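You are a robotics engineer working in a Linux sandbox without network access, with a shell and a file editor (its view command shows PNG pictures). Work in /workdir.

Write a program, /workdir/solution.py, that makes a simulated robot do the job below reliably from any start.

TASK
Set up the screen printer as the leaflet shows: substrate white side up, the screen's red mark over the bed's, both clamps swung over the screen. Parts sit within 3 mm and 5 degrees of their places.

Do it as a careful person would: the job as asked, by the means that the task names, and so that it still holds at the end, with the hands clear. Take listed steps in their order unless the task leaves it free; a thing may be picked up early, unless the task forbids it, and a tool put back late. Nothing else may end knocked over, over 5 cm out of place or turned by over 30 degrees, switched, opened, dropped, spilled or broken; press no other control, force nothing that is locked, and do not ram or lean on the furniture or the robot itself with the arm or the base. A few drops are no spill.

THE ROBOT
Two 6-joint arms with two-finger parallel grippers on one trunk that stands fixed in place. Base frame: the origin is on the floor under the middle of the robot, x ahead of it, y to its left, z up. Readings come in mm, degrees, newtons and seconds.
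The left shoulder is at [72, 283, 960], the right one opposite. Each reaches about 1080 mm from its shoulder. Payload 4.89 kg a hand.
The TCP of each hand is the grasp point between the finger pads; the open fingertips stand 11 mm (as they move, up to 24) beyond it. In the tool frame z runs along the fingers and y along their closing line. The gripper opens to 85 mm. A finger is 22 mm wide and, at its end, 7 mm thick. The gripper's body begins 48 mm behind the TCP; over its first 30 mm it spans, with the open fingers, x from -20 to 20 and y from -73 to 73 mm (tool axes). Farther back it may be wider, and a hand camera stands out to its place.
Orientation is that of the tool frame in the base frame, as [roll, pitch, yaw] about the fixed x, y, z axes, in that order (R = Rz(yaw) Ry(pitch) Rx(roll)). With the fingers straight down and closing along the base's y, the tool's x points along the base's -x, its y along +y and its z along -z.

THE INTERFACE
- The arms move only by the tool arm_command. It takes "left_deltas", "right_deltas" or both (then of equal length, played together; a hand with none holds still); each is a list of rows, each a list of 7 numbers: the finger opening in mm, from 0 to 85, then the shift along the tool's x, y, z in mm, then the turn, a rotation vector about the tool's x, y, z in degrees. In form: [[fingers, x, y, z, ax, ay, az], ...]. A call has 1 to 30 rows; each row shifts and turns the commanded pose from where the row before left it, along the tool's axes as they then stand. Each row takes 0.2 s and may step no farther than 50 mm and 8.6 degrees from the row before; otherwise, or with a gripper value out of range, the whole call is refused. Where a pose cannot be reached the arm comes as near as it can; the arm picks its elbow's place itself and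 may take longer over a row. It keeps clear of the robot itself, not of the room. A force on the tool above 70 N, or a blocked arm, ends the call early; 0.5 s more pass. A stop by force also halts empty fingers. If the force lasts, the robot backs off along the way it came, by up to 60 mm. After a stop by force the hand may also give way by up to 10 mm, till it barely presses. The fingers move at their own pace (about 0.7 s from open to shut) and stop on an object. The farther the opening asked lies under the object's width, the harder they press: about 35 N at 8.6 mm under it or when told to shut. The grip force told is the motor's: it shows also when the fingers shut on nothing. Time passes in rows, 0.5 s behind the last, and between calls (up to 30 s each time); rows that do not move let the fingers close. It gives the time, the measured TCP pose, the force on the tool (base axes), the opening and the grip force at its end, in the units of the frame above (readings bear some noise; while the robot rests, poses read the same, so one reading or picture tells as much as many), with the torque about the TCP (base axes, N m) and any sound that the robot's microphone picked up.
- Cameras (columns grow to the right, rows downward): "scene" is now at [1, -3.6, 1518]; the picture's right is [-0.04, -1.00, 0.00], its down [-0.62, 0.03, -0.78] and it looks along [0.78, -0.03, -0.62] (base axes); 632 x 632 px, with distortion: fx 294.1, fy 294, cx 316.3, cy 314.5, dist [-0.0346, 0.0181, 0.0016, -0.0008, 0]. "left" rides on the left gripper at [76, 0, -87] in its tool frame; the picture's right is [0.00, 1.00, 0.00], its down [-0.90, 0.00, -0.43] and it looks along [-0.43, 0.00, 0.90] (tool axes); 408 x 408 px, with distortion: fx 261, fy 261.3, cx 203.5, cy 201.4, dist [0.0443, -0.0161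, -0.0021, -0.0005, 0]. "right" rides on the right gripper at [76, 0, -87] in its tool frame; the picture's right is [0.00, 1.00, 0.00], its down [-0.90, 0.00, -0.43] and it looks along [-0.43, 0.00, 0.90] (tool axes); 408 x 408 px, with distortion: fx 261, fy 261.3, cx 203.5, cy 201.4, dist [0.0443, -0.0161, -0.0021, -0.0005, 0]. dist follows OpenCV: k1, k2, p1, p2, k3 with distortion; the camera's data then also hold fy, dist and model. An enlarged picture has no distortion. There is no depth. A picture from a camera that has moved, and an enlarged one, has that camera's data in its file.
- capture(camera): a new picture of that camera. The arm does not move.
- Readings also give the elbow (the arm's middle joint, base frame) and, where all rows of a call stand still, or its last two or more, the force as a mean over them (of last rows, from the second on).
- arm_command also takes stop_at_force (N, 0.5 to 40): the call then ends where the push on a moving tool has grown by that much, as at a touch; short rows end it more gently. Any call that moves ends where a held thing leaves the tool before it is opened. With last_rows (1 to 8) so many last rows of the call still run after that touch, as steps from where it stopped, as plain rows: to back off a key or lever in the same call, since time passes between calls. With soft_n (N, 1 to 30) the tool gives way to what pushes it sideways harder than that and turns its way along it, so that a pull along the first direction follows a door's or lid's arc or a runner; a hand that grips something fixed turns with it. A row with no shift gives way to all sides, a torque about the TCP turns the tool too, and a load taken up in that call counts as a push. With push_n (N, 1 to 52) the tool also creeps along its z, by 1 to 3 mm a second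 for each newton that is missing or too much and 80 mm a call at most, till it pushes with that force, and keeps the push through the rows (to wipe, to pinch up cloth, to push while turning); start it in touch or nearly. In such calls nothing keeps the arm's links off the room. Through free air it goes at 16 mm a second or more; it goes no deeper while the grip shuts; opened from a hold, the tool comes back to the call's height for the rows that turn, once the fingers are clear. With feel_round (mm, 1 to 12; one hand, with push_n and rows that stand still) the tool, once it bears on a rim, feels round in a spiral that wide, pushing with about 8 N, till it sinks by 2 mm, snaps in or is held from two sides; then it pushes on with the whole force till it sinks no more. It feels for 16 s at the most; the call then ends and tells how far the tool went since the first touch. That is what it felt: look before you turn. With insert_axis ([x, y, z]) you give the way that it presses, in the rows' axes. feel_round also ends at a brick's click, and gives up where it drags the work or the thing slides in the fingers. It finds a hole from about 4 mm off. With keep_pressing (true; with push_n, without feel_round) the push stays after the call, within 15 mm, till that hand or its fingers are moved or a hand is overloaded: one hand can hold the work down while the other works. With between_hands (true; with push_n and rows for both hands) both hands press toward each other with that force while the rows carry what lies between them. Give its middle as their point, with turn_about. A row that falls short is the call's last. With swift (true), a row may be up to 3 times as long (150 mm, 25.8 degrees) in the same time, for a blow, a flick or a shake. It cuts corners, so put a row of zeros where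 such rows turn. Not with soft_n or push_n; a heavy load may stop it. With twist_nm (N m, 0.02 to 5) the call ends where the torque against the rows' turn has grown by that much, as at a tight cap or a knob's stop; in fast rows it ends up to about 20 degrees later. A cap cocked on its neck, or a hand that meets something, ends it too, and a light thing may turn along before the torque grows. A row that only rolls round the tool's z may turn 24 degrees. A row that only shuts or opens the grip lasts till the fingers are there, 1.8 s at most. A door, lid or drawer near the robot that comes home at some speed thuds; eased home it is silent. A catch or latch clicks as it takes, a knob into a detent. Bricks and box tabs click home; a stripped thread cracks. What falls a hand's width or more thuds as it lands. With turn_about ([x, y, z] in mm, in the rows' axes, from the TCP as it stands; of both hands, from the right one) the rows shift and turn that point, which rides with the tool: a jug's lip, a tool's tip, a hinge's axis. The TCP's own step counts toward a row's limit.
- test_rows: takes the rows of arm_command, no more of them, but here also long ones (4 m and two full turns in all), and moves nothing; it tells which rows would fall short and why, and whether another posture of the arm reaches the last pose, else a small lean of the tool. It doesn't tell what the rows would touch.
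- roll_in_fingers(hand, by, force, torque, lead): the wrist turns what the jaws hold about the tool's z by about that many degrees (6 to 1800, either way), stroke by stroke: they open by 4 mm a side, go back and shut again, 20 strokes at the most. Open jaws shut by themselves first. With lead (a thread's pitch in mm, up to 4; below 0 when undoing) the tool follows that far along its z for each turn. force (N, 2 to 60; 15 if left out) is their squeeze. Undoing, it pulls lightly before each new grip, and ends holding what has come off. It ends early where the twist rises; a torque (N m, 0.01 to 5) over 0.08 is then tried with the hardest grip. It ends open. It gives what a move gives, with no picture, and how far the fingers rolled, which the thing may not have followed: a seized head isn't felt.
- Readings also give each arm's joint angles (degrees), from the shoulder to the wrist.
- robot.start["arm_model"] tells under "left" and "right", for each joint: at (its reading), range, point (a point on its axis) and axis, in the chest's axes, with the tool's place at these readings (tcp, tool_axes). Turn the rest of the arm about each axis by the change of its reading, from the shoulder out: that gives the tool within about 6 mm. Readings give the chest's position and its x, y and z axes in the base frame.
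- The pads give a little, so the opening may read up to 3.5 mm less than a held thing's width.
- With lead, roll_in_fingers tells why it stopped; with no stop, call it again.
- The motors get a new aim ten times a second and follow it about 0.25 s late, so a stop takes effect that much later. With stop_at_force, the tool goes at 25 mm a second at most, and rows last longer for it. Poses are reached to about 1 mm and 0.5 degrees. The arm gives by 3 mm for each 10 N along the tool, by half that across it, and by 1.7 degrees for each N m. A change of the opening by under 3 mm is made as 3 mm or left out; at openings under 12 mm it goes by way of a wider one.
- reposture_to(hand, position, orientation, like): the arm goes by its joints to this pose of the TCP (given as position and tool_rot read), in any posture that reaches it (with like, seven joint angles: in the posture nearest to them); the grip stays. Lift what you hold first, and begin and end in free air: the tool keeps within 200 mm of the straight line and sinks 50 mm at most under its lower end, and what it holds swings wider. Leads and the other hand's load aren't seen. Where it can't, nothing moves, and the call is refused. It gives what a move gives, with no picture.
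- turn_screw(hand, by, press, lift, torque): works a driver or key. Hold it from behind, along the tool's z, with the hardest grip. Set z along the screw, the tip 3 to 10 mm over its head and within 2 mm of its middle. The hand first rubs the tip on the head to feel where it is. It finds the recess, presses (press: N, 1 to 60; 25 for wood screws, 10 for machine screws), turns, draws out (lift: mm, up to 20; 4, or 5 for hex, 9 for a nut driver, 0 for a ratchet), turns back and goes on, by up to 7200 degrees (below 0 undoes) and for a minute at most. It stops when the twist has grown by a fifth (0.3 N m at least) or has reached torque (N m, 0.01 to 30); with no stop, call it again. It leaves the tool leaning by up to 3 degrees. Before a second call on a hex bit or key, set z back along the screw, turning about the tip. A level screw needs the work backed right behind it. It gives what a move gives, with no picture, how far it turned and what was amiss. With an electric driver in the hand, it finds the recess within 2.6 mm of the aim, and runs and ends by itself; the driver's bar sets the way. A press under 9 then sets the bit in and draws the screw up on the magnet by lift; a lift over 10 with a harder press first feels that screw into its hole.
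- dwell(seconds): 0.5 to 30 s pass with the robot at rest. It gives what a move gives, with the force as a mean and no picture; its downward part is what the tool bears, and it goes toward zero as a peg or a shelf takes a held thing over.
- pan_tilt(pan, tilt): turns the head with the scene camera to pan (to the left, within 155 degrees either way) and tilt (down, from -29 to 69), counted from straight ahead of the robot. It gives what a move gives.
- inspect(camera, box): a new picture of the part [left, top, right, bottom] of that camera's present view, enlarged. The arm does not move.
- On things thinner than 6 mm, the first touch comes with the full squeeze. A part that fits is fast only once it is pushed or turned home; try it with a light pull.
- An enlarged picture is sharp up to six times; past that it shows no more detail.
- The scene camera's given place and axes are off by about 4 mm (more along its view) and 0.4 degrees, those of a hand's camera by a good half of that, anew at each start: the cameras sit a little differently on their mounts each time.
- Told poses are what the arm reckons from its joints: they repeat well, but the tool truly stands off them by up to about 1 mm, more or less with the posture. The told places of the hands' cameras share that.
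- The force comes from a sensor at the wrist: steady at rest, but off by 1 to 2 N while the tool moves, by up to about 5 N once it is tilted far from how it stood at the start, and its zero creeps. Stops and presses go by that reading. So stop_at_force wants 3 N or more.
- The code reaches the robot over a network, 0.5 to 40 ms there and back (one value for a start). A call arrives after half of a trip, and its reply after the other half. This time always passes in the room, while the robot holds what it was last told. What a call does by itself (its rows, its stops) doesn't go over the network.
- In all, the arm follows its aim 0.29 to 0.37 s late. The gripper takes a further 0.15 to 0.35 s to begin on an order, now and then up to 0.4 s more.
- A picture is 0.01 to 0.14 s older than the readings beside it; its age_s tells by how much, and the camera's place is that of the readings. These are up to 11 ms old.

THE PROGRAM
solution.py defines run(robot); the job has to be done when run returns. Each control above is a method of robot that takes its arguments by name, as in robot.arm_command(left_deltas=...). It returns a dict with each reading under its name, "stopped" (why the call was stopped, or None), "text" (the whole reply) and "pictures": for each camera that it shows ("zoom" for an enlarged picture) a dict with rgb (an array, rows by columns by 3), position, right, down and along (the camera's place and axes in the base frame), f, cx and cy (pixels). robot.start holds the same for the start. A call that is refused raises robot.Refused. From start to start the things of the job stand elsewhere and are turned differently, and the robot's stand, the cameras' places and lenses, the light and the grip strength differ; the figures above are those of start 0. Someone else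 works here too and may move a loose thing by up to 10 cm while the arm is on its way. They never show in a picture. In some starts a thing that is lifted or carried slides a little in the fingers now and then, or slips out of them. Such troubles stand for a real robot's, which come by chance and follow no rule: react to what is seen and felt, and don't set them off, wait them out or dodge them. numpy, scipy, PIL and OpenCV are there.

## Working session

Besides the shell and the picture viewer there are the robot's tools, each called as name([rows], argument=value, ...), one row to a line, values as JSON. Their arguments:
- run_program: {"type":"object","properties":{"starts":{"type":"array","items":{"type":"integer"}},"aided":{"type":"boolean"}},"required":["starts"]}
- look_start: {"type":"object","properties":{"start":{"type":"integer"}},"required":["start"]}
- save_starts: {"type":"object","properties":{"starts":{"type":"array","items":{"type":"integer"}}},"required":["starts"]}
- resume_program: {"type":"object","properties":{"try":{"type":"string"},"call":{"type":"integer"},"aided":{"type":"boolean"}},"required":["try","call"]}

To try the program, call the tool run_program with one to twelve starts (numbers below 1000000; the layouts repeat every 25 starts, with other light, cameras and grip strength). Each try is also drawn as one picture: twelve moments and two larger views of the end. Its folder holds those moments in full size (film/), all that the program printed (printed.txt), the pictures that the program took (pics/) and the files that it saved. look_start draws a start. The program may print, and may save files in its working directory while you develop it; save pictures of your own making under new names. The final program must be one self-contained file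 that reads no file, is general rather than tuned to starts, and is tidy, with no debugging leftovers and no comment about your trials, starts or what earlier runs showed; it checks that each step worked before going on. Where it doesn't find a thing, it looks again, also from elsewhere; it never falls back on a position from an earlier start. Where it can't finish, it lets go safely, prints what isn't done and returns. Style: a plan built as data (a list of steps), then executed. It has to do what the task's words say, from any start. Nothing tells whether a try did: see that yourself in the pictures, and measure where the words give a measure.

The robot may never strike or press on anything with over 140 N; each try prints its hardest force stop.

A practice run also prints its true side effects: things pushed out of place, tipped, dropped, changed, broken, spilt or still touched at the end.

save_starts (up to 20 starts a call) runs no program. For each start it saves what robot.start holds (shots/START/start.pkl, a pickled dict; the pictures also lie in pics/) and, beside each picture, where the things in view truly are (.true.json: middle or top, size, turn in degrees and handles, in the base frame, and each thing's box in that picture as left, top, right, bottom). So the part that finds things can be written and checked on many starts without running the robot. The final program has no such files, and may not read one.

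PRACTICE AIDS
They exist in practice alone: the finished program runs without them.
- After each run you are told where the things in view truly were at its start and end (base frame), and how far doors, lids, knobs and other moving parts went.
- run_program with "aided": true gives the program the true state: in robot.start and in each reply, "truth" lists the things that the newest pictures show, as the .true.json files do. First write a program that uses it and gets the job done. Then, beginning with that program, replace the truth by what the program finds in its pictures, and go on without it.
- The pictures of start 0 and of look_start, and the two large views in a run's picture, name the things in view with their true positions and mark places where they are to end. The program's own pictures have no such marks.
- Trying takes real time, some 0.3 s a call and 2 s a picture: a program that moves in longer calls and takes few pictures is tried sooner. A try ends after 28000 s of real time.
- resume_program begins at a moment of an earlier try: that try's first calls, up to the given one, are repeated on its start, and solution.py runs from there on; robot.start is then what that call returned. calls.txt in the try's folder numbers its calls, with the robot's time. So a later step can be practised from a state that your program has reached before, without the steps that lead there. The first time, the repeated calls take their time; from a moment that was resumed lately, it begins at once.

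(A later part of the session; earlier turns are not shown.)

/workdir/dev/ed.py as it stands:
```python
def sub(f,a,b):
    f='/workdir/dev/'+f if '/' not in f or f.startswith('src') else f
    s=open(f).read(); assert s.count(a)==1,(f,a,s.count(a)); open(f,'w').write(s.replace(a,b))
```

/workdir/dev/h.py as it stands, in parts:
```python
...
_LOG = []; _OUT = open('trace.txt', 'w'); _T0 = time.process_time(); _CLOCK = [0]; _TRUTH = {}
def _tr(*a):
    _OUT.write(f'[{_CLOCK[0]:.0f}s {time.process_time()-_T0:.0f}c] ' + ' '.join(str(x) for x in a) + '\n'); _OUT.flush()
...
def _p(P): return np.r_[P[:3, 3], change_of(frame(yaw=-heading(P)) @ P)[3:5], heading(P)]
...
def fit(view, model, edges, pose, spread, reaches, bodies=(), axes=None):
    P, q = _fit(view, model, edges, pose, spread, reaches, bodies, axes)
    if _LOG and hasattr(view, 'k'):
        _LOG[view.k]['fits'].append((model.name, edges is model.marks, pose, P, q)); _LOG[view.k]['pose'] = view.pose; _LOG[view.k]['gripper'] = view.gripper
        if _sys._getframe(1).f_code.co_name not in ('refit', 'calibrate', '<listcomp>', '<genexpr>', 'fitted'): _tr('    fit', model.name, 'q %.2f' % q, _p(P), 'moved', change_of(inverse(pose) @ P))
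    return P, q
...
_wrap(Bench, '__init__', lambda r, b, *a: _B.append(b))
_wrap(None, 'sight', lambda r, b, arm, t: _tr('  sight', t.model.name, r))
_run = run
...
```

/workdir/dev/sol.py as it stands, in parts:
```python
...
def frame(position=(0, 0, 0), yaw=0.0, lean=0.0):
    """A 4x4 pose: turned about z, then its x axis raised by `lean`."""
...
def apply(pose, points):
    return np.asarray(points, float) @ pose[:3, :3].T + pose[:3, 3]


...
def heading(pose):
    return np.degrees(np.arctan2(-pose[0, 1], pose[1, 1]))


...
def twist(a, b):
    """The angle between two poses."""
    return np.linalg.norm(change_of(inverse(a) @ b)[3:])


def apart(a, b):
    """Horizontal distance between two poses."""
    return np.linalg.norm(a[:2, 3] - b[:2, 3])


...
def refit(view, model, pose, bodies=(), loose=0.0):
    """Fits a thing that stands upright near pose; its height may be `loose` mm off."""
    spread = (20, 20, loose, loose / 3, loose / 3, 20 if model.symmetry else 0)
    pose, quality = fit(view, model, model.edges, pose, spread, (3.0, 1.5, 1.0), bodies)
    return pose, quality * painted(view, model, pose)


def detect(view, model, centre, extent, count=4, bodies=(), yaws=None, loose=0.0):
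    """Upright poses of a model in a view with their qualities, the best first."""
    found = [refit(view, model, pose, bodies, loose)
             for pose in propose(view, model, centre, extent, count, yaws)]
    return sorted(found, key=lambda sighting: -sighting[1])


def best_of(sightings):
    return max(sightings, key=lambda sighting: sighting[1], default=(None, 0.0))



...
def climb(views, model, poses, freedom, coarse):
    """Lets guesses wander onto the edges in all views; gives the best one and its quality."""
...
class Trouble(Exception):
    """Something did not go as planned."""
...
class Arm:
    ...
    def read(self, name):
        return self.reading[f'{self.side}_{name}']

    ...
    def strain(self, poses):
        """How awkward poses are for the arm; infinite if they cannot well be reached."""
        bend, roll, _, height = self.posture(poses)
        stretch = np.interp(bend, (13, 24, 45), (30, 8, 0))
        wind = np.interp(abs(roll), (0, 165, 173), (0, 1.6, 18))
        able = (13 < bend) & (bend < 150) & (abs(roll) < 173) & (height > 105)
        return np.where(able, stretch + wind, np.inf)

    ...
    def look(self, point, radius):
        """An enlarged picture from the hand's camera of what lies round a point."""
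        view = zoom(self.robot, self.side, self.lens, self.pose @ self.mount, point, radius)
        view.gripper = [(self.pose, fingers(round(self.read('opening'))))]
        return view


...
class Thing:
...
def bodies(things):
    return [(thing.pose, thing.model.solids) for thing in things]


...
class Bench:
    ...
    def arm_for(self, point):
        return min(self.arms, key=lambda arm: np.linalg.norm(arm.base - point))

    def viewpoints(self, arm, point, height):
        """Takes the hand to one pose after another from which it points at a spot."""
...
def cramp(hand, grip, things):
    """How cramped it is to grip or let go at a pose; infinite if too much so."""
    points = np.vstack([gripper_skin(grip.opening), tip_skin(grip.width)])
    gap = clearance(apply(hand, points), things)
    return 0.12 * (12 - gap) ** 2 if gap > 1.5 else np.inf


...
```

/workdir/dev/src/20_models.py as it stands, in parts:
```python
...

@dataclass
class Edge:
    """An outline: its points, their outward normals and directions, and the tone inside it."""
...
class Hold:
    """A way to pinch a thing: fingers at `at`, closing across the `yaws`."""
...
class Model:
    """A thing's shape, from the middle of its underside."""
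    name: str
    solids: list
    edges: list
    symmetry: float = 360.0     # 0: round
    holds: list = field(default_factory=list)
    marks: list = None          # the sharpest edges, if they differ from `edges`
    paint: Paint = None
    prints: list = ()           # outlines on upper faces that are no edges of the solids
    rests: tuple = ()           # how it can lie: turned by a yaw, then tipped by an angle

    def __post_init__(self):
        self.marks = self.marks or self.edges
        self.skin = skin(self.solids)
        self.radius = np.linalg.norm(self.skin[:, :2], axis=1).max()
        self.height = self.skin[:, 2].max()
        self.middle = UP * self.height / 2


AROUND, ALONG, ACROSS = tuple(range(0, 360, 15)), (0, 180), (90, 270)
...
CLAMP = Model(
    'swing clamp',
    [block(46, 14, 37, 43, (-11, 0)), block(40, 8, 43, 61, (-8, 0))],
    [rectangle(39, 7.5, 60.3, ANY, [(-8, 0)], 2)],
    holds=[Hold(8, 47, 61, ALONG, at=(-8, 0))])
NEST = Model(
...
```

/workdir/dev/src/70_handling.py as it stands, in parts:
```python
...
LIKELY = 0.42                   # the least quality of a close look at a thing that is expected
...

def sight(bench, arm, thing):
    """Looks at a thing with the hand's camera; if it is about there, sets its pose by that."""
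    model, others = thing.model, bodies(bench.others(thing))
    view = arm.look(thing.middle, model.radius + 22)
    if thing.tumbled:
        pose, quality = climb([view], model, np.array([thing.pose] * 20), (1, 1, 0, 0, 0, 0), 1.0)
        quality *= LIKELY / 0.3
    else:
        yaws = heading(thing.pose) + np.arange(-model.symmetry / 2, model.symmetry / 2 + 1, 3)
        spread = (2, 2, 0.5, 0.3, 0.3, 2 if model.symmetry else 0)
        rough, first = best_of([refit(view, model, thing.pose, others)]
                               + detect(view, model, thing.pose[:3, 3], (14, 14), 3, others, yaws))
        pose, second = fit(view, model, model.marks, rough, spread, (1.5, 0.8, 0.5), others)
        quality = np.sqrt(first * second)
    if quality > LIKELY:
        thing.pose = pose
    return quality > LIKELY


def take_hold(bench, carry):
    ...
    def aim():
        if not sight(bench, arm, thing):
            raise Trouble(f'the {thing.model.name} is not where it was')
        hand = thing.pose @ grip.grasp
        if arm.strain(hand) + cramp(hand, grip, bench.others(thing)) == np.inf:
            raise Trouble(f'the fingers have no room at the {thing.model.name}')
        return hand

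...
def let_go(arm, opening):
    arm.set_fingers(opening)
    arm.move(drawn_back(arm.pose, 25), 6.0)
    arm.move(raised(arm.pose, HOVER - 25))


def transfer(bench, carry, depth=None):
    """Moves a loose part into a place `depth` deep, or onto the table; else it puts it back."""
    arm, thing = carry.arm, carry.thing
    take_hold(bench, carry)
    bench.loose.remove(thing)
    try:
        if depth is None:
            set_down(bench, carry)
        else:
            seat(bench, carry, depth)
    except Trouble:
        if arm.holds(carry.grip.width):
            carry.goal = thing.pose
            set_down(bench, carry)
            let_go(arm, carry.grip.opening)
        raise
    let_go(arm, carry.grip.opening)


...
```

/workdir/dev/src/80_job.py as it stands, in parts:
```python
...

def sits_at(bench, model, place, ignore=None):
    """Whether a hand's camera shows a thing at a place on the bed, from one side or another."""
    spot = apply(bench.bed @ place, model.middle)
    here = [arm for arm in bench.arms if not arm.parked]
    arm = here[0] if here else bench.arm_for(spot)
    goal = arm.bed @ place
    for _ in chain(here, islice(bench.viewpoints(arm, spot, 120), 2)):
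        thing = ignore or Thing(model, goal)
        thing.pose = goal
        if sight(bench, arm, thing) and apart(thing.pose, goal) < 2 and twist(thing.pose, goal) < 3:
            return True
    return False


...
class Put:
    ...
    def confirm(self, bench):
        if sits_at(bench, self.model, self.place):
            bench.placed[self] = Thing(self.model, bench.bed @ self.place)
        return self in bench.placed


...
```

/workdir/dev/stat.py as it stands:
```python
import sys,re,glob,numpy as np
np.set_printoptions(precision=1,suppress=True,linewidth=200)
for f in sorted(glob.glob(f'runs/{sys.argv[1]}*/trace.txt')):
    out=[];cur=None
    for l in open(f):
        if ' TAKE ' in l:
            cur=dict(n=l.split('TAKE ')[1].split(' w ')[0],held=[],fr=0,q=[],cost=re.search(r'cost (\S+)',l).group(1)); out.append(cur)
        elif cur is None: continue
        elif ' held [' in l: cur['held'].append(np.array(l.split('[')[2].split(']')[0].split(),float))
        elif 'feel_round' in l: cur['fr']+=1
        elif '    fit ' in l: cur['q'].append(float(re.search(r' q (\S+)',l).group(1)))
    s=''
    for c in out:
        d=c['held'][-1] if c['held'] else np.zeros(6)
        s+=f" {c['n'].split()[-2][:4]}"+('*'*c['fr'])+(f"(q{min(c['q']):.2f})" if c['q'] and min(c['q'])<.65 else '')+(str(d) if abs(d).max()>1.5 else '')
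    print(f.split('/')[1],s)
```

```bash
cd /workdir && python dev/stat.py 015; grep -B8 -A14 "PRINT.*left the tool" runs/015_start7/trace.txt | cut -c1-210;  grep -B6 -A9 "PRINT.*left the tool" runs/015_start1/trace.txt | cut -c1-210; grep -B16 "not all the way" runs/015_start4/trace.txt | cut -c1-210
```

```text
015_start0  nest subs spac spac spac spac scre clam clam sque* pot
015_start1  nest nest* subs spac spac spac spac scre clam clam sque pot
015_start11  nest subs spac spac spac spac scre clam clam sque pot*
015_start2  nest subs spac spac spac spac scre clam clam sque pot
015_start4  nest subs spac spac spac spac scre clam clam clam sque[-0.4  0.1 -1.6 -0.1  0.8 -0.4] pot
015_start7  nest subs spac spac spac(q0.00) spac spac scre scre[-0.6  0.2 -3.6 -0.9 -0.3 -0.1] clam clam sque* pot
[400s 89c]   pic 58 call 186 left zoom<look
[400s 91c]     fit screen q 0.97 [ 755.6   231.28  739.75   -0.01    0.   -173.59] moved [ 0.07 -0.08 -0.27 -0.01  0.    0.06]
[400s 91c]   sight screen True
[403s 91c]    cmd 187 l 3 {'stop_at_force': 8.0} [808.8, 237.5, 784.3] [180.0, 0.2, -83.5] F [0.3, 0.0, 0.2] op 29.7 0.1  
[405s 91c]    cmd 188 l 6 {'stop_at_force': 5.0} [808.9, 237.4, 770.2] [180.0, 0.2, -83.5] F [0.3, -0.1, 0.5] op 29.7 0.0  
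[406s 91c]    cmd 189 l 3 {'stop_at_force': 5.0} [809.0, 237.2, 768.5] [180.0, 0.2, -83.5] F [0.5, 0.0, 0.6] op 29.7 0.0  
[408s 91c]    cmd 190 l 2  [809.0, 237.3, 768.5] [-179.9, 0.2, -83.5] F [0.5, 0.2, 0.3] op 15.9 28.3  
[410s 91c]    cmd 191 l 10  [808.8, 237.2, 861.0] [179.8, 0.2, -83.5] F [0.5, 0.0, -0.2] op 7.3 0.0 stopped in row 9 (left hand): the held thing left the tool 
[410s 91c] PRINT screen on the pins: stopped in row 9 (left hand): the held thing left the tool; the commanded pose is now the measured one
[411s 91c]    cmd 192 l 2  [808.8, 237.2, 861.0] [179.8, 0.2, -83.5] F [0.5, 0.0, -0.2] op 15.1 0.1  
[413s 91c]    cmd 193 l 4  [808.8, 237.2, 889.7] [179.8, 0.2, -83.5] F [0.2, 0.0, -0.5] op 15.1 0.1  
[417s 91c]    cmd 194 l 18  [400.7, 519.5, 1080.2] [179.9, 0.0, -179.8] F [0.5, -0.3, 0.0] op 15.1 0.0  
[417s 91c]   pic 59 call 195 scene zoom<head_view
[417s 91c]   pic 60 call 196 scene zoom<head_view
[417s 97c]   pic 61 call 197 scene zoom<head_view
[417s 97c] SURVEY [('te pot', 879, -214, 740, 0), ('ueegee', 646, 68, 740, 33), ('screen', 784, 230, 740, -169)]
[417s 97c] TAKE screen left w 16 30 cost 1.7  from [836.95 240.13 767.92   0.     0.   100.78] to [730.67  -0.56 806.2   -0.11  -0.02 -90.1 ]
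[427s 97c]    cmd 198 l 16  [835.4, 238.4, 873.7] [-179.9, -0.2, -79.4] F [0.1, -0.1, 0.4] op 30.5 0.1  
[427s 97c]   pic 62 call 199 left zoom<look
[427s 98c]     fit screen q 0.99 [ 785.03  230.43  740.38   -0.06   -0.22 -169.35] moved [-0.15  0.21  0.85 -0.06 -0.22 -0.  ]
[427s 98c]   sight screen True
[432s 98c]    cmd 200 l 18 {'stop_at_force': 8.0} [838.3, 241.2, 790.6] [179.6, 0.4, -79.4] F [0.0, -0.3, 0.5] op 30.5 0.1  
[432s 98c]   pic 63 call 201 left zoom<look
[128s 50c]    cmd 38 r 3 {'stop_at_force': 8.0} [779.5, -368.4, 779.8] [180.0, -0.4, -131.8] F [-0.2, 0.6, 0.5] op 68.0 0.1  
[130s 50c]    cmd 39 r 6 {'stop_at_force': 5.0} [778.9, -368.4, 766.8] [-180.0, -0.3, -131.8] F [-0.1, 0.3, 0.2] op 68.0 0.0  
[131s 50c]    cmd 40 r 3 {'stop_at_force': 5.0} [778.9, -368.5, 764.6] [-180.0, -0.3, -131.8] F [-0.1, 0.5, 0.1] op 68.0 0.1  
[132s 50c]    cmd 41 r 2  [778.8, -368.5, 764.7] [-180.0, -0.3, -131.8] F [-0.8, 0.7, 1.7] op 54.0 23.3  
[135s 50c]    cmd 42 r 9  [778.3, -368.3, 858.2] [180.0, -0.4, -131.8] F [0.1, 0.6, -1.1] op 54.0 22.6  
[137s 50c]    cmd 43 r 12  [809.7, -226.3, 858.5] [179.8, -0.4, -109.6] F [0.3, 0.7, 0.4] op 44.8 0.1 stopped in row 6 (right hand): the held thing left the tool ['heard: thud']
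[137s 50c] PRINT nest in the bed's frame: stopped in row 6 (right hand): the held thing left the tool; the commanded pose is now the measured one
[138s 50c]    cmd 44 r 2  [809.8, -226.2, 858.1] [179.7, -0.4, -109.6] F [-0.3, 0.4, -0.4] op 52.8 0.1  
[140s 50c]    cmd 45 r 4  [809.7, -226.4, 890.7] [179.7, -0.3, -109.6] F [0.3, 0.6, -0.6] op 52.8 0.1  
[144s 50c]    cmd 46 r 15  [398.7, -519.0, 1080.2] [-179.7, 0.0, 179.9] F [0.6, 0.8, 0.1] op 52.8 0.1  
[144s 51c]   pic 12 call 47 scene zoom<head_view
[144s 51c]   pic 13 call 48 scene zoom<head_view
[144s 59c]   pic 14 call 49 scene zoom<head_view
[144s 59c] SURVEY [('strate', 971, -361, 740, 32), ('spacer', 723, -40, 740, 0), ('spacer', 677, -81, 740, 0), ('spacer', 634, -206, 740, 0), ('te pot', 991, -148, 740, 0), ('screen', 844, 126, 740, -74), ('uee
[144s 59c] TAKE vacuum nest right w 54 68 cost 1.2  from [ 800.35 -281.6   763.95    0.      0.     52.  ] to [ 835.78 -100.39  780.13    0.02    0.02   90.04]
[156s 59c]    cmd 50 r 14  [800.8, -279.9, 869.7] [179.8, -0.1, -128.1] F [0.5, 0.6, 0.3] op 68.0 0.1  
[475s 87c]    cmd 220 r 2  [827.9, -92.3, 826.7] [179.8, 0.1, 0.0] F [-0.9, -1.7, -0.9] op 8.2 33.6  
[476s 87c]    cmd 221 r 27  [827.8, -92.3, 826.8] [179.9, 0.0, 7.5] F [1.1, -2.5, 0.3] op 10.9 33.7  
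[478s 87c]    cmd 222 r 2  [827.8, -91.2, 826.5] [179.9, 0.0, 9.6] F [0.0, -0.1, -0.6] op 21.8 0.0  
[480s 87c]    cmd 223 r 6  [826.9, -91.5, 851.0] [179.9, 0.0, 9.6] F [0.2, -0.4, -0.8] op 21.8 0.1  
[481s 87c]    cmd 224 r 4  [827.2, -90.2, 931.7] [179.9, 0.0, 9.6] F [-0.7, 0.1, -1.0] op 21.8 0.0  
[481s 87c]   pic 62 call 225 right zoom<look
[481s 88c]     fit swing clamp q 0.96 [835.45 -92.39 755.84  -0.01   0.06  -0.34] moved [ 0.03  0.04  0.16 -0.01  0.06  0.09]
[481s 88c]   sight swing clamp True
[487s 88c]    cmd 226 r 25  [834.8, -92.8, 904.8] [-179.8, -0.5, -157.3] F [-0.4, 0.0, -0.5] op 85.3 0.0  
[487s 88c]   pic 63 call 227 right zoom<look
[487s 88c]     fit swing clamp q 1.00 [835.06 -92.45 755.63   0.01   0.04  -0.29] moved [ 0.1   0.03 -0.04  0.01  0.04 -0.02]
[487s 88c]   sight swing clamp True
[491s 88c]    cmd 228 r 14  [834.8, -92.6, 906.2] [-179.7, -0.2, -67.2] F [-0.3, -0.3, -1.0] op 85.3 0.0  
[491s 88c]   pic 64 call 229 right zoom<look
[491s 89c]     fit swing clamp q 0.90 [834.77 -92.61 755.78   0.04   0.01  -0.26] moved [-0.04 -0.01  0.11  0.04  0.01  0.02]
[491s 89c]   sight swing clamp True
[491s 89c] PRINT right clamp over the screen: the clamp is not all the way over
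```

```bash
cd /workdir && grep -B30 "not all the way" runs/015_start4/trace.txt | grep -E "fit|TAKE" | head -4 | cut -c1-200; cd dev && python - <<'E'
from ed import sub
s=open('src/70_handling.py').read()
a=s.index('def sight('); b=s.index('    hand = thing.pose @ grip.grasp\n    bench.tried')
s=s[:a]+'''def sight(bench, arm, thing, pose):
    """Looks for a thing near a pose with the hand's camera; notes where it is, if it is seen."""
    model, others = thing.model, bodies(bench.others(thing))
    view = arm.look(apply(pose, model.middle), model.radius + 22)
    if thing.tumbled:
        pose, quality = climb([view], model, np.array([pose] * 20), (1, 1, 0, 0, 0, 0), 1.0)
    else:
        yaws = heading(pose) + np.arange(-model.symmetry / 2, model.symmetry / 2 + 1, 3)
        spread = (2, 2, 0.5, 0.3, 0.3, 2 if model.symmetry else 0)
        rough, first = best_of([refit(view, model, pose, others)] + detect(
            view, model, pose[:3, 3], (model.leeway, model.leeway), 3, others, yaws))
        pose, second = fit(view, model, model.marks, rough, spread, (1.5, 0.8, 0.5), others)
        quality = np.sqrt(first * second)
    if quality > LIKELY:
        thing.pose = pose
    return quality > LIKELY


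def take_hold(bench, carry):
    """Comes down on a thing, looking twice on the way, and shuts the fingers on it."""
    arm, thing, grip = carry.arm, carry.thing, carry.grip

    def aim():
        expected = thing.pose
        if not sight(bench, arm, thing, expected) or twist(thing.pose, expected) > 15:
            raise Trouble(f'the {thing.model.name} is not where it was')
        hand = thing.pose @ grip.grasp
        if arm.strain(hand) + cramp(hand, grip, bench.others(thing)) == np.inf:
            raise Trouble(f'the fingers have no room at the {thing.model.name}')
        return hand

'''+s[b:]
open('src/70_handling.py','w').write(s)
sub('src/20_models.py','''    rests: tuple = ()           # how it can lie: turned by a yaw, then tipped by an angle
''','''    rests: tuple = ()           # how it can lie: turned by a yaw, then tipped by an angle
    leeway: float = 14.0        # how far from where it is expected a close look seeks it
''')
sub('src/20_models.py','''    holds=[Hold(8, 47, 61, ALONG, at=(-8, 0))])''','''    holds=[Hold(8, 47, 61, ALONG, at=(-8, 0))], leeway=2.0)''')
s=open('src/80_job.py').read()
a=s.index('def sits_at('); b=s.index('@dataclass\nclass Find')
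s=s[:a]+'''def sits_at(bench, thing, place):
    """Whether a hand's camera shows a thing at a place on the bed, from one side or another."""
    spot = apply(bench.bed @ place, thing.model.middle)
    here = [arm for arm in bench.arms if not arm.parked]
    arm = here[0] if here else bench.arm_for(spot)
    goal = arm.bed @ place
    return any(sight(bench, arm, thing, goal) and apart(thing.pose, goal) < 2
               and twist(thing.pose, goal) < 3
               for _ in chain(here, islice(bench.viewpoints(arm, spot, 120), 2)))


'''+s[b:]
open('src/80_job.py','w').write(s)
sub('src/80_job.py','''        if sits_at(bench, self.model, self.place):
            bench.placed[self] = Thing(self.model, bench.bed @ self.place)
''','''        part = Thing(self.model, bench.bed @ self.place)
        if sits_at(bench, part, self.place):
            bench.placed[self] = part
''')
sub('src/80_job.py','''        let_go(arm, carry.grip.opening)
        if not sits_at(bench, CLAMP, pivot @ frame(yaw=self.angle), clamp):''','''        clamp.pose = arm.pose @ carry.held
        let_go(arm, carry.grip.opening)
        if not sits_at(bench, clamp, pivot @ frame(yaw=self.angle)):''')
sub('h.py',"lambda r, b, arm, t: _tr('  sight', t.model.name, r))","lambda r, b, arm, t, p: _tr('  sight', t.model.name, r))\n_wrap(None, 'climb', lambda r, views, m, *a: (_tr('    climb q %.2f' % r[1], _p(r[0])), [_LOG[v.k].update(climb=(m.name, r)) for v in views]))")
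E
cd ..; dev/build.sh dev/h.py dev/drop.py; python -c "import solution"; rm -f trace.txt
```

```text
[450s 86c] TAKE swing clamp right w 8 22 cost 2.6  from [826.86 -92.37 826.74  -0.04   0.09  -0.08] to [834.87 -84.38 826.72  -0.09  -0.04 -90.08]
[459s 86c]     fit swing clamp q 0.92 [835.44 -92.29 755.26  -0.03   0.15   0.04] moved [-0.03 -0.09 -0.07  0.    0.05  0.27]
[464s 87c]     fit swing clamp q 1.00 [ 819.3   -92.02  755.2    -0.     -0.07 -179.97] moved [ 0.04  0.05 -0.06 -0.   -0.07  0.22]
[481s 88c]     fit swing clamp q 0.96 [835.45 -92.39 755.84  -0.01   0.06  -0.34] moved [ 0.03  0.04  0.16 -0.01  0.06  0.09]
```

run_program(starts=[25,26,27,28,30,31])

```text
start 25: the program ran to its end; ended at 949 s after 444 calls; force stops 0; side effects: none; picture: runs/016_start25/film.png
truly, at the start (base frame, mm): vacuum nest middle [725.0, -325.0, 746.0], turned -125.0 degrees; blank substrate middle [733.0, -184.0, 745.0], turned -20.0 degrees; spacer middle [1022.0, 264.0, 751.0], turned -161.0 degrees; spacer middle [701.0, -29.0, 751.0], turned -52.0 degrees; spacer middle [691.0, 84.0, 751.0], turned 61.0 degrees; spacer middle [645.0, 147.0, 751.0], turned -52.0 degrees; printing screen middle [857.0, 166.0, 747.0], turned 15.0 degrees; squeegee middle [650.0, -50.0, 756.0], turned -90.0 degrees; paste pot middle [667.0, -240.0, 758.0], turned -86.0 degrees; right swing clamp middle [826.0, -142.0, 803.0], turned to 0.0 degrees (shut 0.0, open 90.0); red probe middle [699.0, -434.0, 749.0], turned 0.0 degrees; red probe middle [699.0, -476.0, 749.0], turned 0.0 degrees; left swing clamp middle [826.0, 42.0, 803.0], turned to 0.0 degrees (shut 0.0, open 90.0); red probe middle [699.0, -518.0, 749.0], turned 0.0 degrees
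truly, at the end (base frame, mm): vacuum nest middle [835.0, -51.0, 762.0], turned -90.0 degrees; blank substrate middle [836.0, -51.0, 771.0], turned -90.0 degrees; spacer middle [781.0, 12.0, 767.0], turned -147.0 degrees; spacer middle [687.0, -85.0, 748.0], turned 131.0 degrees; spacer middle [889.0, -112.0, 767.0], turned 49.0 degrees; spacer middle [889.0, 12.0, 767.0], turned -67.0 degrees; printing screen middle [857.0, 166.0, 747.0], turned 15.0 degrees; squeegee middle [648.0, -50.0, 756.0], turned -92.0 degrees; paste pot middle [667.0, -240.0, 758.0], turned -86.0 degrees
truly, parts that move: right swing clamp turns from 0 (shut) to 90 (open) degrees: 0 at the start, 0 to 0 on the way, 0 at the end; left swing clamp turns from 0 (shut) to 90 (open) degrees: 0 at the start, 0 to 0 on the way, 0 at the end
nest in the bed's frame: (test drop)
nest in the bed's frame: the vacuum nest is not where it was
spacer on pin 3: (test drop)
spacer on pin 3: the spacer is not where it was
spacer on pin 3: the spacer is not where it was
spacer on pin 3: the spacer is not where it was
spacer on pin 3: the spacer is not where it was
spacer on pin 4: the fingers did not close on the spacer
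spacer on pin 4: the fingers did not close on the spacer
spacer on pin 4: the fingers have no room at the spacer
spacer on pin 4: the spacer is not where it was
spacer on pin 4: the spacer is not where it was
spacer on pin 4: the fingers have no room at the spacer
spacer on pin 4: the fingers have no room at the spacer
spacer on pin 4: the spacer is not where it was
NOT done: spacer on pin 4
NOT done: screen on the pins
NOT done: left clamp over the screen
NOT done: right clamp over the screen
NOT done: squeegee in its slot
NOT done: paste pot in its ring
sim 949s cpu 173s pics 170

start 26: the program ran to its end; ended at 1012 s after 382 calls; force stops 0; side effects: none; picture: runs/016_start26/film.png
truly, at the start (base frame, mm): vacuum nest middle [779.0, -368.0, 746.0], turned -132.0 degrees; blank substrate middle [969.0, -360.0, 745.0], turned -58.0 degrees; spacer middle [633.0, 119.0, 751.0], turned 40.0 degrees; spacer middle [677.0, -81.0, 751.0], turned -2.0 degrees; spacer middle [634.0, -206.0, 751.0], turned 163.0 degrees; spacer middle [723.0, -40.0, 751.0], turned 119.0 degrees; printing screen middle [846.0, 127.0, 747.0], turned -164.0 degrees; squeegee middle [724.0, -112.0, 756.0], turned -96.0 degrees; paste pot middle [991.0, -148.0, 758.0], turned 125.0 degrees; red probe middle [699.0, -484.0, 749.0], turned 0.0 degrees; red probe middle [699.0, -526.0, 749.0], turned 0.0 degrees; red probe middle [699.0, -568.0, 749.0], turned 0.0 degrees; red probe middle [699.0, -610.0, 749.0], turned 0.0 degrees; thumb nut middle [710.0, -672.0, 747.0], turned -90.0 degrees; right swing clamp middle [826.0, -192.0, 803.0], turned to 0.0 degrees (shut 0.0, open 90.0); probe board middle [880.0, -531.0, 751.0], turned 0.0 degrees
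truly, at the end (base frame, mm): vacuum nest middle [835.0, -100.0, 762.0], turned -90.0 degrees; blank substrate middle [835.0, -100.0, 771.0], turned -90.0 degrees; spacer middle [889.0, -38.0, 767.0], turned 2.0 degrees; spacer middle [889.0, -162.0, 767.0], turned 59.0 degrees; spacer middle [743.0, -107.0, 751.0], turned -80.0 degrees; spacer middle [781.0, -38.0, 767.0], turned -169.0 degrees; printing screen middle [846.0, 127.0, 747.0], turned -164.0 degrees; squeegee middle [724.0, -112.0, 756.0], turned -96.0 degrees; paste pot middle [991.0, -148.0, 758.0], turned 125.0 degrees
truly, parts that move: right swing clamp turns from 0 (shut) to 90 (open) degrees: 0 at the start, 0 to 0 on the way, 0 at the end; left swing clamp turns from 0 (shut) to 90 (open) degrees: 0 at the start, 0 to 0 on the way, 0 at the end
nest in the bed's frame: stopped in row 4 (right hand): the held thing left the tool; the commanded pose is now the measured one
substrate in the nest: (test drop)
spacer on pin 1: (test drop)
spacer on pin 1: stopped in row 6 (right hand): the held thing left the tool; the commanded pose is now the measured one
spacer on pin 3: (test drop)
spacer on pin 3: stopped in row 7 (right hand): the held thing left the tool; the commanded pose is now the measured one
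spacer on pin 3: stopped in row 7 (right hand): the held thing left the tool; the commanded pose is now the measured one
spacer on pin 4: the fingers have no room at the spacer
spacer on pin 4: the spacer cannot be gripped where it lies
spacer on pin 4: the spacer cannot be gripped where it lies
spacer on pin 4: the spacer cannot be gripped where it lies
spacer on pin 4: the spacer cannot be gripped where it lies
spacer on pin 4: the spacer cannot be gripped where it lies
spacer on pin 4: the spacer cannot be gripped where it lies
spacer on pin 4: the spacer cannot be gripped where it lies
NOT done: spacer on pin 4
NOT done: screen on the pins
NOT done: left clamp over the screen
NOT done: right clamp over the screen
NOT done: squeegee in its slot
NOT done: paste pot in its ring
sim 830s cpu 482s pics 133

start 27: the program ran to its end; ended at 1218 s after 588 calls; force stops 0; side effects: none; picture: runs/016_start27/film.png
truly, at the start (base frame, mm): vacuum nest middle [871.0, -242.0, 746.0], turned -87.0 degrees; blank substrate middle [632.0, -60.0, 745.0], turned -57.0 degrees; spacer middle [712.0, 236.0, 751.0], turned -30.0 degrees; spacer middle [777.0, 231.0, 751.0], turned 38.0 degrees; spacer middle [655.0, 137.0, 751.0], turned 0.0 degrees; spacer middle [943.0, -1.0, 751.0], turned 42.0 degrees; printing screen middle [964.0, 235.0, 747.0], turned -86.0 degrees; squeegee middle [651.0, 32.0, 756.0], turned -157.0 degrees; paste pot middle [647.0, -209.0, 758.0], turned 166.0 degrees; right swing clamp middle [776.0, -92.0, 803.0], turned to 0.0 degrees (shut 0.0, open 90.0); red probe middle [649.0, -384.0, 749.0], turned 0.0 degrees; red probe middle [649.0, -426.0, 749.0], turned 0.0 degrees; red probe middle [649.0, -468.0,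 749.0], turned 0.0 degrees; left swing clamp middle [776.0, 92.0, 803.0], turned to 0.0 degrees (shut 0.0, open 90.0); probe board middle [830.0, -431.0, 751.0], turned 0.0 degrees; red probe middle [649.0, -510.0, 749.0], turned 0.0 degrees
truly, at the end (base frame, mm): spacer middle [839.0, -62.0, 767.0], turned 170.0 degrees; spacer middle [731.0, 62.0, 767.0], turned 52.0 degrees; spacer middle [839.0, 62.0, 767.0], turned -125.0 degrees; spacer middle [731.0, -63.0, 767.0], turned 42.0 degrees; printing screen middle [784.0, 0.0, 785.0], turned -90.0 degrees; squeegee middle [879.0, 20.0, 772.0], turned 90.0 degrees; paste pot middle [872.0, -92.0, 774.0], turned 154.0 degrees; red probe middle [649.0, -510.0, 749.0], turned 0.0 degrees; red probe middle [649.0, -468.0, 749.0], turned 0.0 degrees; thumb nut middle [660.0, -572.0, 747.0], turned -90.0 degrees; red probe middle [649.0, -426.0, 749.0], turned 0.0 degrees; red probe middle [649.0, -384.0, 749.0], turned 0.0 degrees; needle guard middle [660.0, -660.0, 753.0], turned -90.0 degrees
truly, parts that move: right swing clamp turns from 0 (shut) to 90 (open) degrees: 0 at the start, 0 to 89.7 on the way, 89.7 at the end; left swing clamp turns from 0 (shut) to 90 (open) degrees: 0 at the start, 0 to 89.8 on the way, 89.8 at the end
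nest in the bed's frame: (test drop)
substrate in the nest: (test drop)
substrate in the nest: the substrate has shifted too far in the fingers
substrate in the nest: the substrate has shifted too far in the fingers
spacer on pin 1: (test drop)
spacer on pin 2: (test drop)
squeegee in its slot: (test drop)
squeegee in its slot: no squeegee is to be seen
paste pot in its ring: the paste pot is not where it was
paste pot in its ring: (test drop)
sim 1218s cpu 205s pics 183

start 28: the program ran to its end; ended at 1334 s after 619 calls; force stops 0; side effects: print spacer on the floor; picture: runs/016_start28/film.png
truly, at the start (base frame, mm): vacuum nest middle [777.0, -210.0, 746.0], turned 115.0 degrees; blank substrate middle [753.0, -117.0, 745.0], turned -136.0 degrees; spacer middle [771.0, 196.0, 751.0], turned -124.0 degrees; spacer middle [745.0, 124.0, 751.0], turned -110.0 degrees; spacer middle [699.0, 331.0, 751.0], turned 48.0 degrees; spacer middle [779.0, 260.0, 751.0], turned 19.0 degrees; printing screen middle [932.0, 256.0, 747.0], turned -6.0 degrees; squeegee middle [732.0, 24.0, 756.0], turned -80.0 degrees; paste pot middle [933.0, -129.0, 758.0], turned -20.0 degrees; red probe middle [749.0, -334.0, 749.0], turned 0.0 degrees
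truly, at the end (base frame, mm): vacuum nest middle [885.0, 50.0, 762.0], turned 90.0 degrees; blank substrate middle [757.0, -204.0, 761.0], turned 135.0 degrees; spacer middle [893.0, 48.0, 774.0], turned -177.0 degrees; spacer middle [1068.0, 24.0, 8.0], turned 148.0 degrees; spacer middle [939.0, -13.0, 767.0], turned 32.0 degrees; spacer middle [939.0, 111.0, 767.0], turned 9.0 degrees; printing screen middle [932.0, 256.0, 747.0], turned -6.0 degrees; squeegee middle [732.0, 24.0, 756.0], turned -80.0 degrees; paste pot middle [933.0, -129.0, 758.0], turned -20.0 degrees
truly, parts that move: left swing clamp turns from 0 (shut) to 90 (open) degrees: 0 at the start, 0 to 0 on the way, 0 at the end; right swing clamp turns from 0 (shut) to 90 (open) degrees: 0 at the start, 0 to 0 on the way, 0 at the end
substrate in the nest: (test drop)
substrate in the nest: stopped in row 6 (right hand): the held thing left the tool; the commanded pose is now the measured one
spacer on pin 1: stopped in row 4 (left hand): the held thing left the tool; the commanded pose is now the measured one
spacer on pin 2: (test drop)
spacer on pin 3: no spacer is to be seen
spacer on pin 3: no spacer is to be seen
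spacer on pin 3: no spacer is to be seen
spacer on pin 3: no spacer is to be seen
spacer on pin 3: no spacer is to be seen
spacer on pin 3: no spacer is to be seen
spacer on pin 3: no spacer is to be seen
spacer on pin 3: no spacer is to be seen
NOT done: spacer on pin 3
NOT done: spacer on pin 4
NOT done: screen on the pins
NOT done: left clamp over the screen
NOT done: right clamp over the screen
NOT done: squeegee in its slot
NOT done: paste pot in its ring
sim 1334s cpu 225s pics 254

start 30: the program ran to its end; ended at 1100 s after 512 calls; force stops 0; side effects: none; picture: runs/016_start30/film.png
truly, at the start (base frame, mm): vacuum nest middle [970.0, -267.0, 746.0], turned -135.0 degrees; blank substrate middle [648.0, -123.0, 745.0], turned -143.0 degrees; spacer middle [674.0, -49.0, 751.0], turned -17.0 degrees; spacer middle [765.0, 170.0, 751.0], turned 24.0 degrees; spacer middle [716.0, 176.0, 751.0], turned 119.0 degrees; spacer middle [612.0, 146.0, 751.0], turned 18.0 degrees; printing screen middle [877.0, 223.0, 747.0], turned -72.0 degrees; squeegee middle [616.0, -239.0, 756.0], turned 121.0 degrees; paste pot middle [814.0, -162.0, 758.0], turned 13.0 degrees; left swing clamp middle [776.0, 92.0, 803.0], turned to 0.0 degrees (shut 0.0, open 90.0); red probe middle [649.0, -384.0, 749.0], turned 0.0 degrees; red probe middle [649.0, -426.0, 749.0], turned 0.0 degrees; red probe middle [649.0, -468.0, 749.0], turned 0.0 degrees; right swing clamp middle [776.0, -92.0, 803.0], turned to 0.0 degrees (shut 0.0, open 90.0); red probe middle [649.0, -510.0, 749.0], turned 0.0 degrees
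truly, at the end (base frame, mm): spacer middle [730.0, -62.0, 767.0], turned -136.0 degrees; spacer middle [731.0, 62.0, 767.0], turned 156.0 degrees; spacer middle [839.0, -63.0, 767.0], turned 104.0 degrees; spacer middle [839.0, 62.0, 767.0], turned 20.0 degrees; printing screen middle [784.0, 0.0, 785.0], turned -90.0 degrees; squeegee middle [879.0, 20.0, 772.0], turned 90.0 degrees; paste pot middle [873.0, -92.0, 774.0], turned 28.0 degrees; red probe middle [649.0, -510.0, 749.0], turned 0.0 degrees; red probe middle [649.0, -468.0, 749.0], turned 0.0 degrees; thumb nut middle [660.0, -572.0, 747.0], turned -90.0 degrees; red probe middle [649.0, -426.0, 749.0], turned 0.0 degrees; red probe middle [649.0, -384.0, 749.0], turned 0.0 degrees; needle guard middle [660.0, -660.0, 753.0], turned -90.0 degrees
truly, parts that move: left swing clamp turns from 0 (shut) to 90 (open) degrees: 0 at the start, 0 to 90 on the way, 90 at the end; right swing clamp turns from 0 (shut) to 90 (open) degrees: 0 at the start, 0 to 89.7 on the way, 89.7 at the end
substrate in the nest: (test drop)
spacer on pin 2: (test drop)
spacer on pin 3: (test drop)
spacer on pin 3: the spacer cannot be gripped where it lies
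screen on the pins: (test drop)
squeegee in its slot: (test drop)
sim 1100s cpu 181s pics 153

start 31: the program ran to its end; ended at 911 s after 436 calls; force stops 0; side effects: none; picture: runs/016_start31/film.png
truly, at the start (base frame, mm): vacuum nest middle [812.0, -99.0, 746.0], turned 167.0 degrees; blank substrate middle [597.0, 37.0, 745.0], turned -177.0 degrees; spacer middle [612.0, 279.0, 751.0], turned -20.0 degrees; spacer middle [633.0, 112.0, 751.0], turned -53.0 degrees; spacer middle [618.0, -37.0, 751.0], turned 131.0 degrees; spacer middle [573.0, -86.0, 751.0], turned 69.0 degrees; printing screen middle [783.0, 355.0, 747.0], turned -80.0 degrees; squeegee middle [706.0, -191.0, 756.0], turned 85.0 degrees; paste pot middle [606.0, -182.0, 758.0], turned 90.0 degrees; left swing clamp middle [726.0, 192.0, 803.0], turned to 0.0 degrees (shut 0.0, open 90.0); red probe middle [599.0, -284.0, 749.0], turned 0.0 degrees; red probe middle [599.0, -326.0, 749.0], turned 0.0 degrees; red probe middle [599.0, -368.0, 749.0], turned 0.0 degrees; red probe middle [599.0, -410.0, 749.0], turned 0.0 degrees; right swing clamp middle [726.0, 8.0, 803.0], turned to 0.0 degrees (shut 0.0, open 90.0); probe board middle [780.0, -331.0, 751.0], turned 0.0 degrees
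truly, at the end (base frame, mm): vacuum nest middle [735.0, 100.0, 762.0], turned 90.0 degrees; blank substrate middle [735.0, 99.0, 771.0], turned -180.0 degrees; spacer middle [789.0, 162.0, 767.0], turned -36.0 degrees; spacer middle [681.0, 37.0, 767.0], turned -68.0 degrees; spacer middle [789.0, 38.0, 767.0], turned 140.0 degrees; spacer middle [681.0, 162.0, 767.0], turned 117.0 degrees; printing screen middle [735.0, 99.0, 785.0], turned -90.0 degrees; squeegee middle [829.0, 119.0, 772.0], turned 90.0 degrees; paste pot middle [823.0, 8.0, 774.0], turned 75.0 degrees; thumb nut middle [610.0, -472.0, 747.0], turned -90.0 degrees; needle guard middle [610.0, -560.0, 753.0], turned -90.0 degrees; red probe middle [599.0, -410.0, 749.0], turned 0.0 degrees; red probe middle [599.0, -368.0, 749.0], turned 0.0 degrees; white probe middle [598.0, -710.0, 749.0], turned 0.0 degrees; red probe middle [599.0, -326.0, 749.0], turned 0.0 degrees
truly, parts that move: left swing clamp turns from 0 (shut) to 90 (open) degrees: 0 at the start, 0 to 89.8 on the way, 89.8 at the end; right swing clamp turns from 0 (shut) to 90 (open) degrees: 0 at the start, 0 to 89.5 on the way, 89.5 at the end
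nest in the bed's frame: stopped in row 14 (right hand): the held thing left the tool; the commanded pose is now the measured one
spacer on pin 4: (test drop)
screen on the pins: (test drop)
squeegee in its slot: (test drop)
paste pot in its ring: (test drop)
sim 911s cpu 147s pics 128
```

```bash
cd /workdir && cat > dev/tr.sh <<'E'
#!/bin/bash
grep -E "TAKE|PRINT|CHANGES|TUMBLED|DROPPED|climb|held \[" runs/$1/trace.txt | grep -v "NOT done" | sed -E 's/ +/ /g; s/; the commanded pose.*//; s/([0-9]+)\.[0-9]{1,2} /\1 /g' | cut -c1-170
E
chmod +x dev/tr.sh; grep -E "TAKE|PRINT|CHANGES|TUMBLED|DROPPED|climb" runs/016_start25/trace.txt | grep -v "NOT done" | sed -E 's/ +/ /g; s/; the commanded pose.*//' | cut -c1-170
```

```text
[77s 16c] PRINT done: printer found
[83s 42c] TAKE vacuum nest right w 54 68 cost 3.0 from [ 723.21 -322.24 763.64 0. 0. 54.97] to [834.99 -50.3 779.36 0.14 -0.01 89.96]
[129s 43c] DROPPED at [ 770.2 -209.8 858.7 0.1 0.4 69.6]
[129s 43c] PRINT nest in the bed's frame: (test drop)
[135s 50c] TAKE vacuum nest right w 54 68 cost 3.6 from [ 751.84 -261.58 764.98 0. 8. 64.28] to [834.99 -51.39 780.69 -0.14 8.01 -90.04]
[151s 52c] PRINT nest in the bed's frame: the vacuum nest is not where it was
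[159s 62c] TAKE vacuum nest right w 54 68 cost 3.1 from [ 729.52 -359.02 763.64 0. 0. 64.09] to [834.99 -50.3 779.36 0.14 -0.01 89.96]
[204s 64c] PRINT done: nest in the bed's frame
[208s 65c] TAKE substrate right w 42 56 cost 2.9 from [ 732.32 -182.5 765.67 0. 0. 70.16] to [835.02 -50.3 791.39 0.01 0.14 -0.04]
[242s 66c] PRINT done: substrate in the nest
[247s 78c] TAKE spacer left w 16 30 cost 11.2 from [641.05 146.99 773.89 -0. -15. -15. ] to [885.62 13.66 790.34 0.13 -14.86 -30.51]
[296s 79c] PRINT done: spacer on pin 1
[300s 87c] TAKE spacer right w 16 30 cost 8.1 from [688.95 83.14 773.17 -0. -8. 30. ] to [ 886.98 -112.87 788.75 0.04 -7.87 14.96]
[343s 87c] PRINT done: spacer on pin 2
[347s 92c] TAKE spacer right w 16 30 cost 6.0 from [701.04 -28.84 771.87 0. 0. 15. ] to [781.05 11.74 787.72 0.04 0.13 14.96]
[372s 92c] DROPPED at [761.5 0.9 838. 0.4 0.4 14.3]
[372s 92c] PRINT spacer on pin 3: (test drop)
[388s 94c] CHANGES spacer [[677. -60.42 739.47]]
[400s 97c] climb q 0.51 [ 634.23 -56.69 787.53 -18.45 -102.25 171.49]
[400s 97c] TUMBLED spacer q 0.51 [644.95 -57.08 785.09] up [ 0.98 0. -0.22] pics [55, 56]
[400s 98c] TAKE spacer right w 16 30 cost 7.6 TUMBLED from [662.08 -57.72 803.37 0. -40.8 177.89] to [ 724.89 -188.14 763.14 0. 62. -60. ]
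[407s 98c] climb q 0.28 [ 633.86 -58.2 787.53 0. -102.8 177.89]
[407s 98c] PRINT spacer on pin 3: the spacer is not where it was
[428s 100c] CHANGES spacer [[676.93 -60.12 739.47]]
[440s 103c] climb q 0.51 [ 639.31 -54.34 778.06 10.94 -100.13 -178.16]
[440s 103c] TUMBLED spacer q 0.51 [650.13 -54.53 776.08] up [ 0.98 -0. -0.18] pics [63, 64]
[440s 104c] TAKE spacer right w 16 30 cost 31.7 TUMBLED from [666.49 -54.81 795.05 -0. -38.41 179.01] to [ 724.89 -188.14 763.14 0. 62. -60. ]
[447s 104c] climb q 0.26 [ 634.86 -55.64 778.06 -0. -100.41 179.01]
[447s 104c] PRINT spacer on pin 3: the spacer is not where it was
[467s 106c] CHANGES spacer [[677.03 -60.4 739.47]]
[479s 109c] climb q 0.50 [ 634.18 -52.74 788.63 -7.58 -103.14 174.81]
[479s 109c] TUMBLED spacer q 0.50 [644.87 -53.23 786.11] up [ 0.97 0. -0.23] pics [71, 72]
[479s 110c] TAKE spacer right w 16 30 cost 37.1 TUMBLED from [662.14 -54.03 804.25 0. -41.24 177.35] to [ 724.89 -188.14 763.14 0. 62. -60. ]
[486s 110c] climb q 0.25 [ 634.7 -51.88 788.63 0. -103.24 177.35]
[486s 110c] PRINT spacer on pin 3: the spacer is not where it was
[506s 111c] CHANGES spacer [[676.94 -59.96 739.47]]
[518s 115c] climb q 0.51 [ 632.62 -60.16 781.99 32.17 -100.83 -167.53]
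[518s 115c] TUMBLED spacer q 0.51 [643.38 -60.31 779.71] up [ 0.98 -0. -0.21] pics [79, 80]
[518s 115c] TAKE spacer right w 16 30 cost 53.3 TUMBLED from [660.26 -60.55 798.23 -0. -39.97 179.2 ] to [ 724.89 -188.14 763.14 0. 62. -60. ]
[525s 115c] climb q 0.29 [ 628.59 -64.3 781.99 -0. -101.97 179.2 ]
[525s 115c] PRINT spacer on pin 3: the spacer is not where it was
[545s 117c] CHANGES spacer [[677.14 -60.24 739.47]]
[557s 120c] climb q 0.52 [ 639.39 -58.67 777.32 13.71 -100.16 -177.11]
[557s 120c] TUMBLED spacer q 0.52 [650.2 -58.82 775.31] up [ 0.98 -0. -0.18] pics [87, 88]
[591s 125c] TAKE spacer left w 16 30 cost 14.5 from [1013.67 265.53 773.93 0. -33. -30. ] to [773.53 14.72 790.49 0.16 -32.9 -15.51]
[636s 126c] PRINT done: spacer on pin 3
[649s 127c] CHANGES spacer [[ 676.89 -59.92 739.47]
[656s 130c] climb q 0.51 [ 634.14 -60.16 788.89 21.67 -101.64 -174.56]
[656s 130c] TUMBLED spacer q 0.51 [644.87 -60.55 786.53] up [ 0.98 -0. -0.21] pics [106, 107]
[656s 131c] TAKE spacer left w 22.0 36.0 cost 60.7 TUMBLED from [648.95 -60.7 805.1 -12.4 -0. -92.09] to [ 684.22 -139.28 766.07 -0. 0. -30. ]
[669s 131c] climb q 0.54 [ 634.62 -59.76 788.89 0. -102.4 177.91]
[673s 131c] climb q 0.56 [ 634.03 -62.16 788.89 0. -102.4 177.91]
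[679s 131c] PRINT spacer on pin 4: the fingers did not close on the spacer
[697s 133c] CHANGES spacer [[ 676.97 -59.67 739.47]
[704s 136c] climb q 0.51 [ 634.24 -60.58 787.83 1.13 -103.08 179.32]
[704s 136c] TUMBLED spacer q 0.51 [644.95 -60.77 785.34] up [ 0.97 -0. -0.23] pics [115, 116]
[704s 136c] TAKE spacer right w 22.0 36.0 cost 60.7 TUMBLED from [649.26 -60.85 803.85 13.08 0. 88.95] to [685.38 100.72 766.07 -0. -0. 30. ]
[709s 137c] climb q 0.53 [ 633.57 -63.58 787.83 0. -103.08 178.95]
[713s 137c] climb q 0.58 [ 631.71 -60.1 787.83 0. -103.08 178.95]
[720s 137c] PRINT spacer on pin 4: the fingers did not close on the spacer
[737s 139c] CHANGES spacer [[ 676.79 -59.89 739.47]
[744s 142c] climb q 0.52 [ 639.81 -50.34 778.11 11.38 -100.35 -178.28]
[744s 142c] TUMBLED spacer q 0.52 [650.61 -50.58 776.07] up [ 0.98 0. -0.18] pics [124, 125]
[744s 142c] TAKE spacer right w 22.0 36.0 cost 63.5 TUMBLED from [654.12 -50.66 794.76 -10.64 0. -91.3 ] to [685.38 100.72 766.07 -0. 0. 30. ]
[756s 143c] climb q 0.64 [ 634.56 -52.51 778.11 0. -100.64 178.7 ]
[760s 143c] climb q 0.55 [ 630.91 -50.22 778.11 0. -100.64 178.7 ]
[760s 143c] PRINT spacer on pin 4: the fingers have no room at the spacer
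[777s 145c] CHANGES spacer [[ 676.86 -59.5 739.47]
[784s 148c] climb q 0.52 [ 632.87 -64.27 782.62 23.24 -101.71 -174.3 ]
[784s 148c] TUMBLED spacer q 0.52 [643.6 -64.76 780.23] up [ 0.98 -0. -0.22] pics [133, 134]
[784s 149c] TAKE spacer right w 16 30 cost 51.3 TUMBLED from [660.64 -65.55 798.59 -0. -40.53 177.35] to [ 724.89 -188.14 763.14 0. 62. -60. ]
[791s 149c] climb q 0.24 [ 629.3 -66.48 782.62 -0. -102.53 177.35]
[791s 149c] PRINT spacer on pin 4: the spacer is not where it was
[811s 151c] CHANGES spacer [[ 676.87 -59.58 739.47]
[818s 154c] climb q 0.51 [ 639.02 -58.98 778.02 31.94 -99.45 -169.86]
[818s 154c] TUMBLED spacer q 0.51 [649.82 -59.27 775.92] up [ 0.98 0. -0.19] pics [141, 142]
[818s 154c] TAKE spacer left w 22.0 36.0 cost 64.4 TUMBLED from [653.44 -59.36 794.59 10.98 0. 88.5 ] to [ 684.22 -139.28 766.07 0. -0. -30. ]
[831s 155c] climb q 0.42 [ 642.34 -56.04 778.02 -0. -100.98 178.5 ]
[831s 155c] PRINT spacer on pin 4: the spacer is not where it was
[847s 157c] CHANGES spacer [[ 676.82 -59.36 739.47]
[854s 160c] climb q 0.52 [ 639.4 -59.36 778.05 3.72 -101.12 178.59]
[854s 160c] TUMBLED spacer q 0.52 [650.18 -59.82 775.92] up [ 0.98 -0. -0.19] pics [149, 150]
[854s 161c] TAKE spacer right w 22.0 36.0 cost 67.7 TUMBLED from [654.09 -63.74 796.56 -11.08 14.95 -92.42] to [718.05 -17.55 768.1 0. 15. 30. ]
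[866s 161c] climb q 0.65 [ 634.44 -62.59 778.05 0. -101.15 177.58]
[870s 161c] climb q 0.54 [ 630.68 -60.97 778.05 0. -101.15 177.58]
[870s 161c] PRINT spacer on pin 4: the fingers have no room at the spacer
[887s 163c] CHANGES spacer [[ 676.94 -59.77 739.47]
[894s 166c] climb q 0.51 [ 639.55 -54.71 779.52 -19.52 -100.61 171.83]
[894s 166c] TUMBLED spacer q 0.51 [650.32 -55.13 777.35] up [ 0.98 -0. -0.2 ] pics [158, 159]
[894s 166c] TAKE spacer right w 22.0 36.0 cost 68.2 TUMBLED from [654.74 -49.89 798.31 11.21 21.93 87.78] to [ 719.49 -169.42 768.44 0. 22. -0. ]
[900s 166c] climb q 0.62 [ 633.17 -54.5 779.52 -0. -101.35 177.78]
[900s 166c] PRINT spacer on pin 4: the fingers have no room at the spacer
[916s 168c] CHANGES spacer [[ 676.8 -59.33 739.47]
[923s 171c] climb q 0.51 [639.38 -58.11 779.03 -17.32 -99.92 175.02]
[923s 171c] TUMBLED spacer q 0.51 [650.19 -58.15 777.01] up [ 0.98 0. -0.18] pics [166, 167]
[923s 172c] TAKE spacer left w 22.0 36.0 cost 72.5 TUMBLED from [654.14 -49.76 798.03 -10.44 -21.94 -90.22] to [ 706.94 -135.22 768.44 -0. -22. -30. ]
[936s 173c] climb q 0.42 [ 642.05 -60.64 779.03 -0. -100.57 179.78]
[941s 173c] climb q 0.34 [ 646.11 -63.15 779.03 -0. -100.57 179.78]
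[941s 173c] PRINT spacer on pin 4: the spacer is not where it was
```

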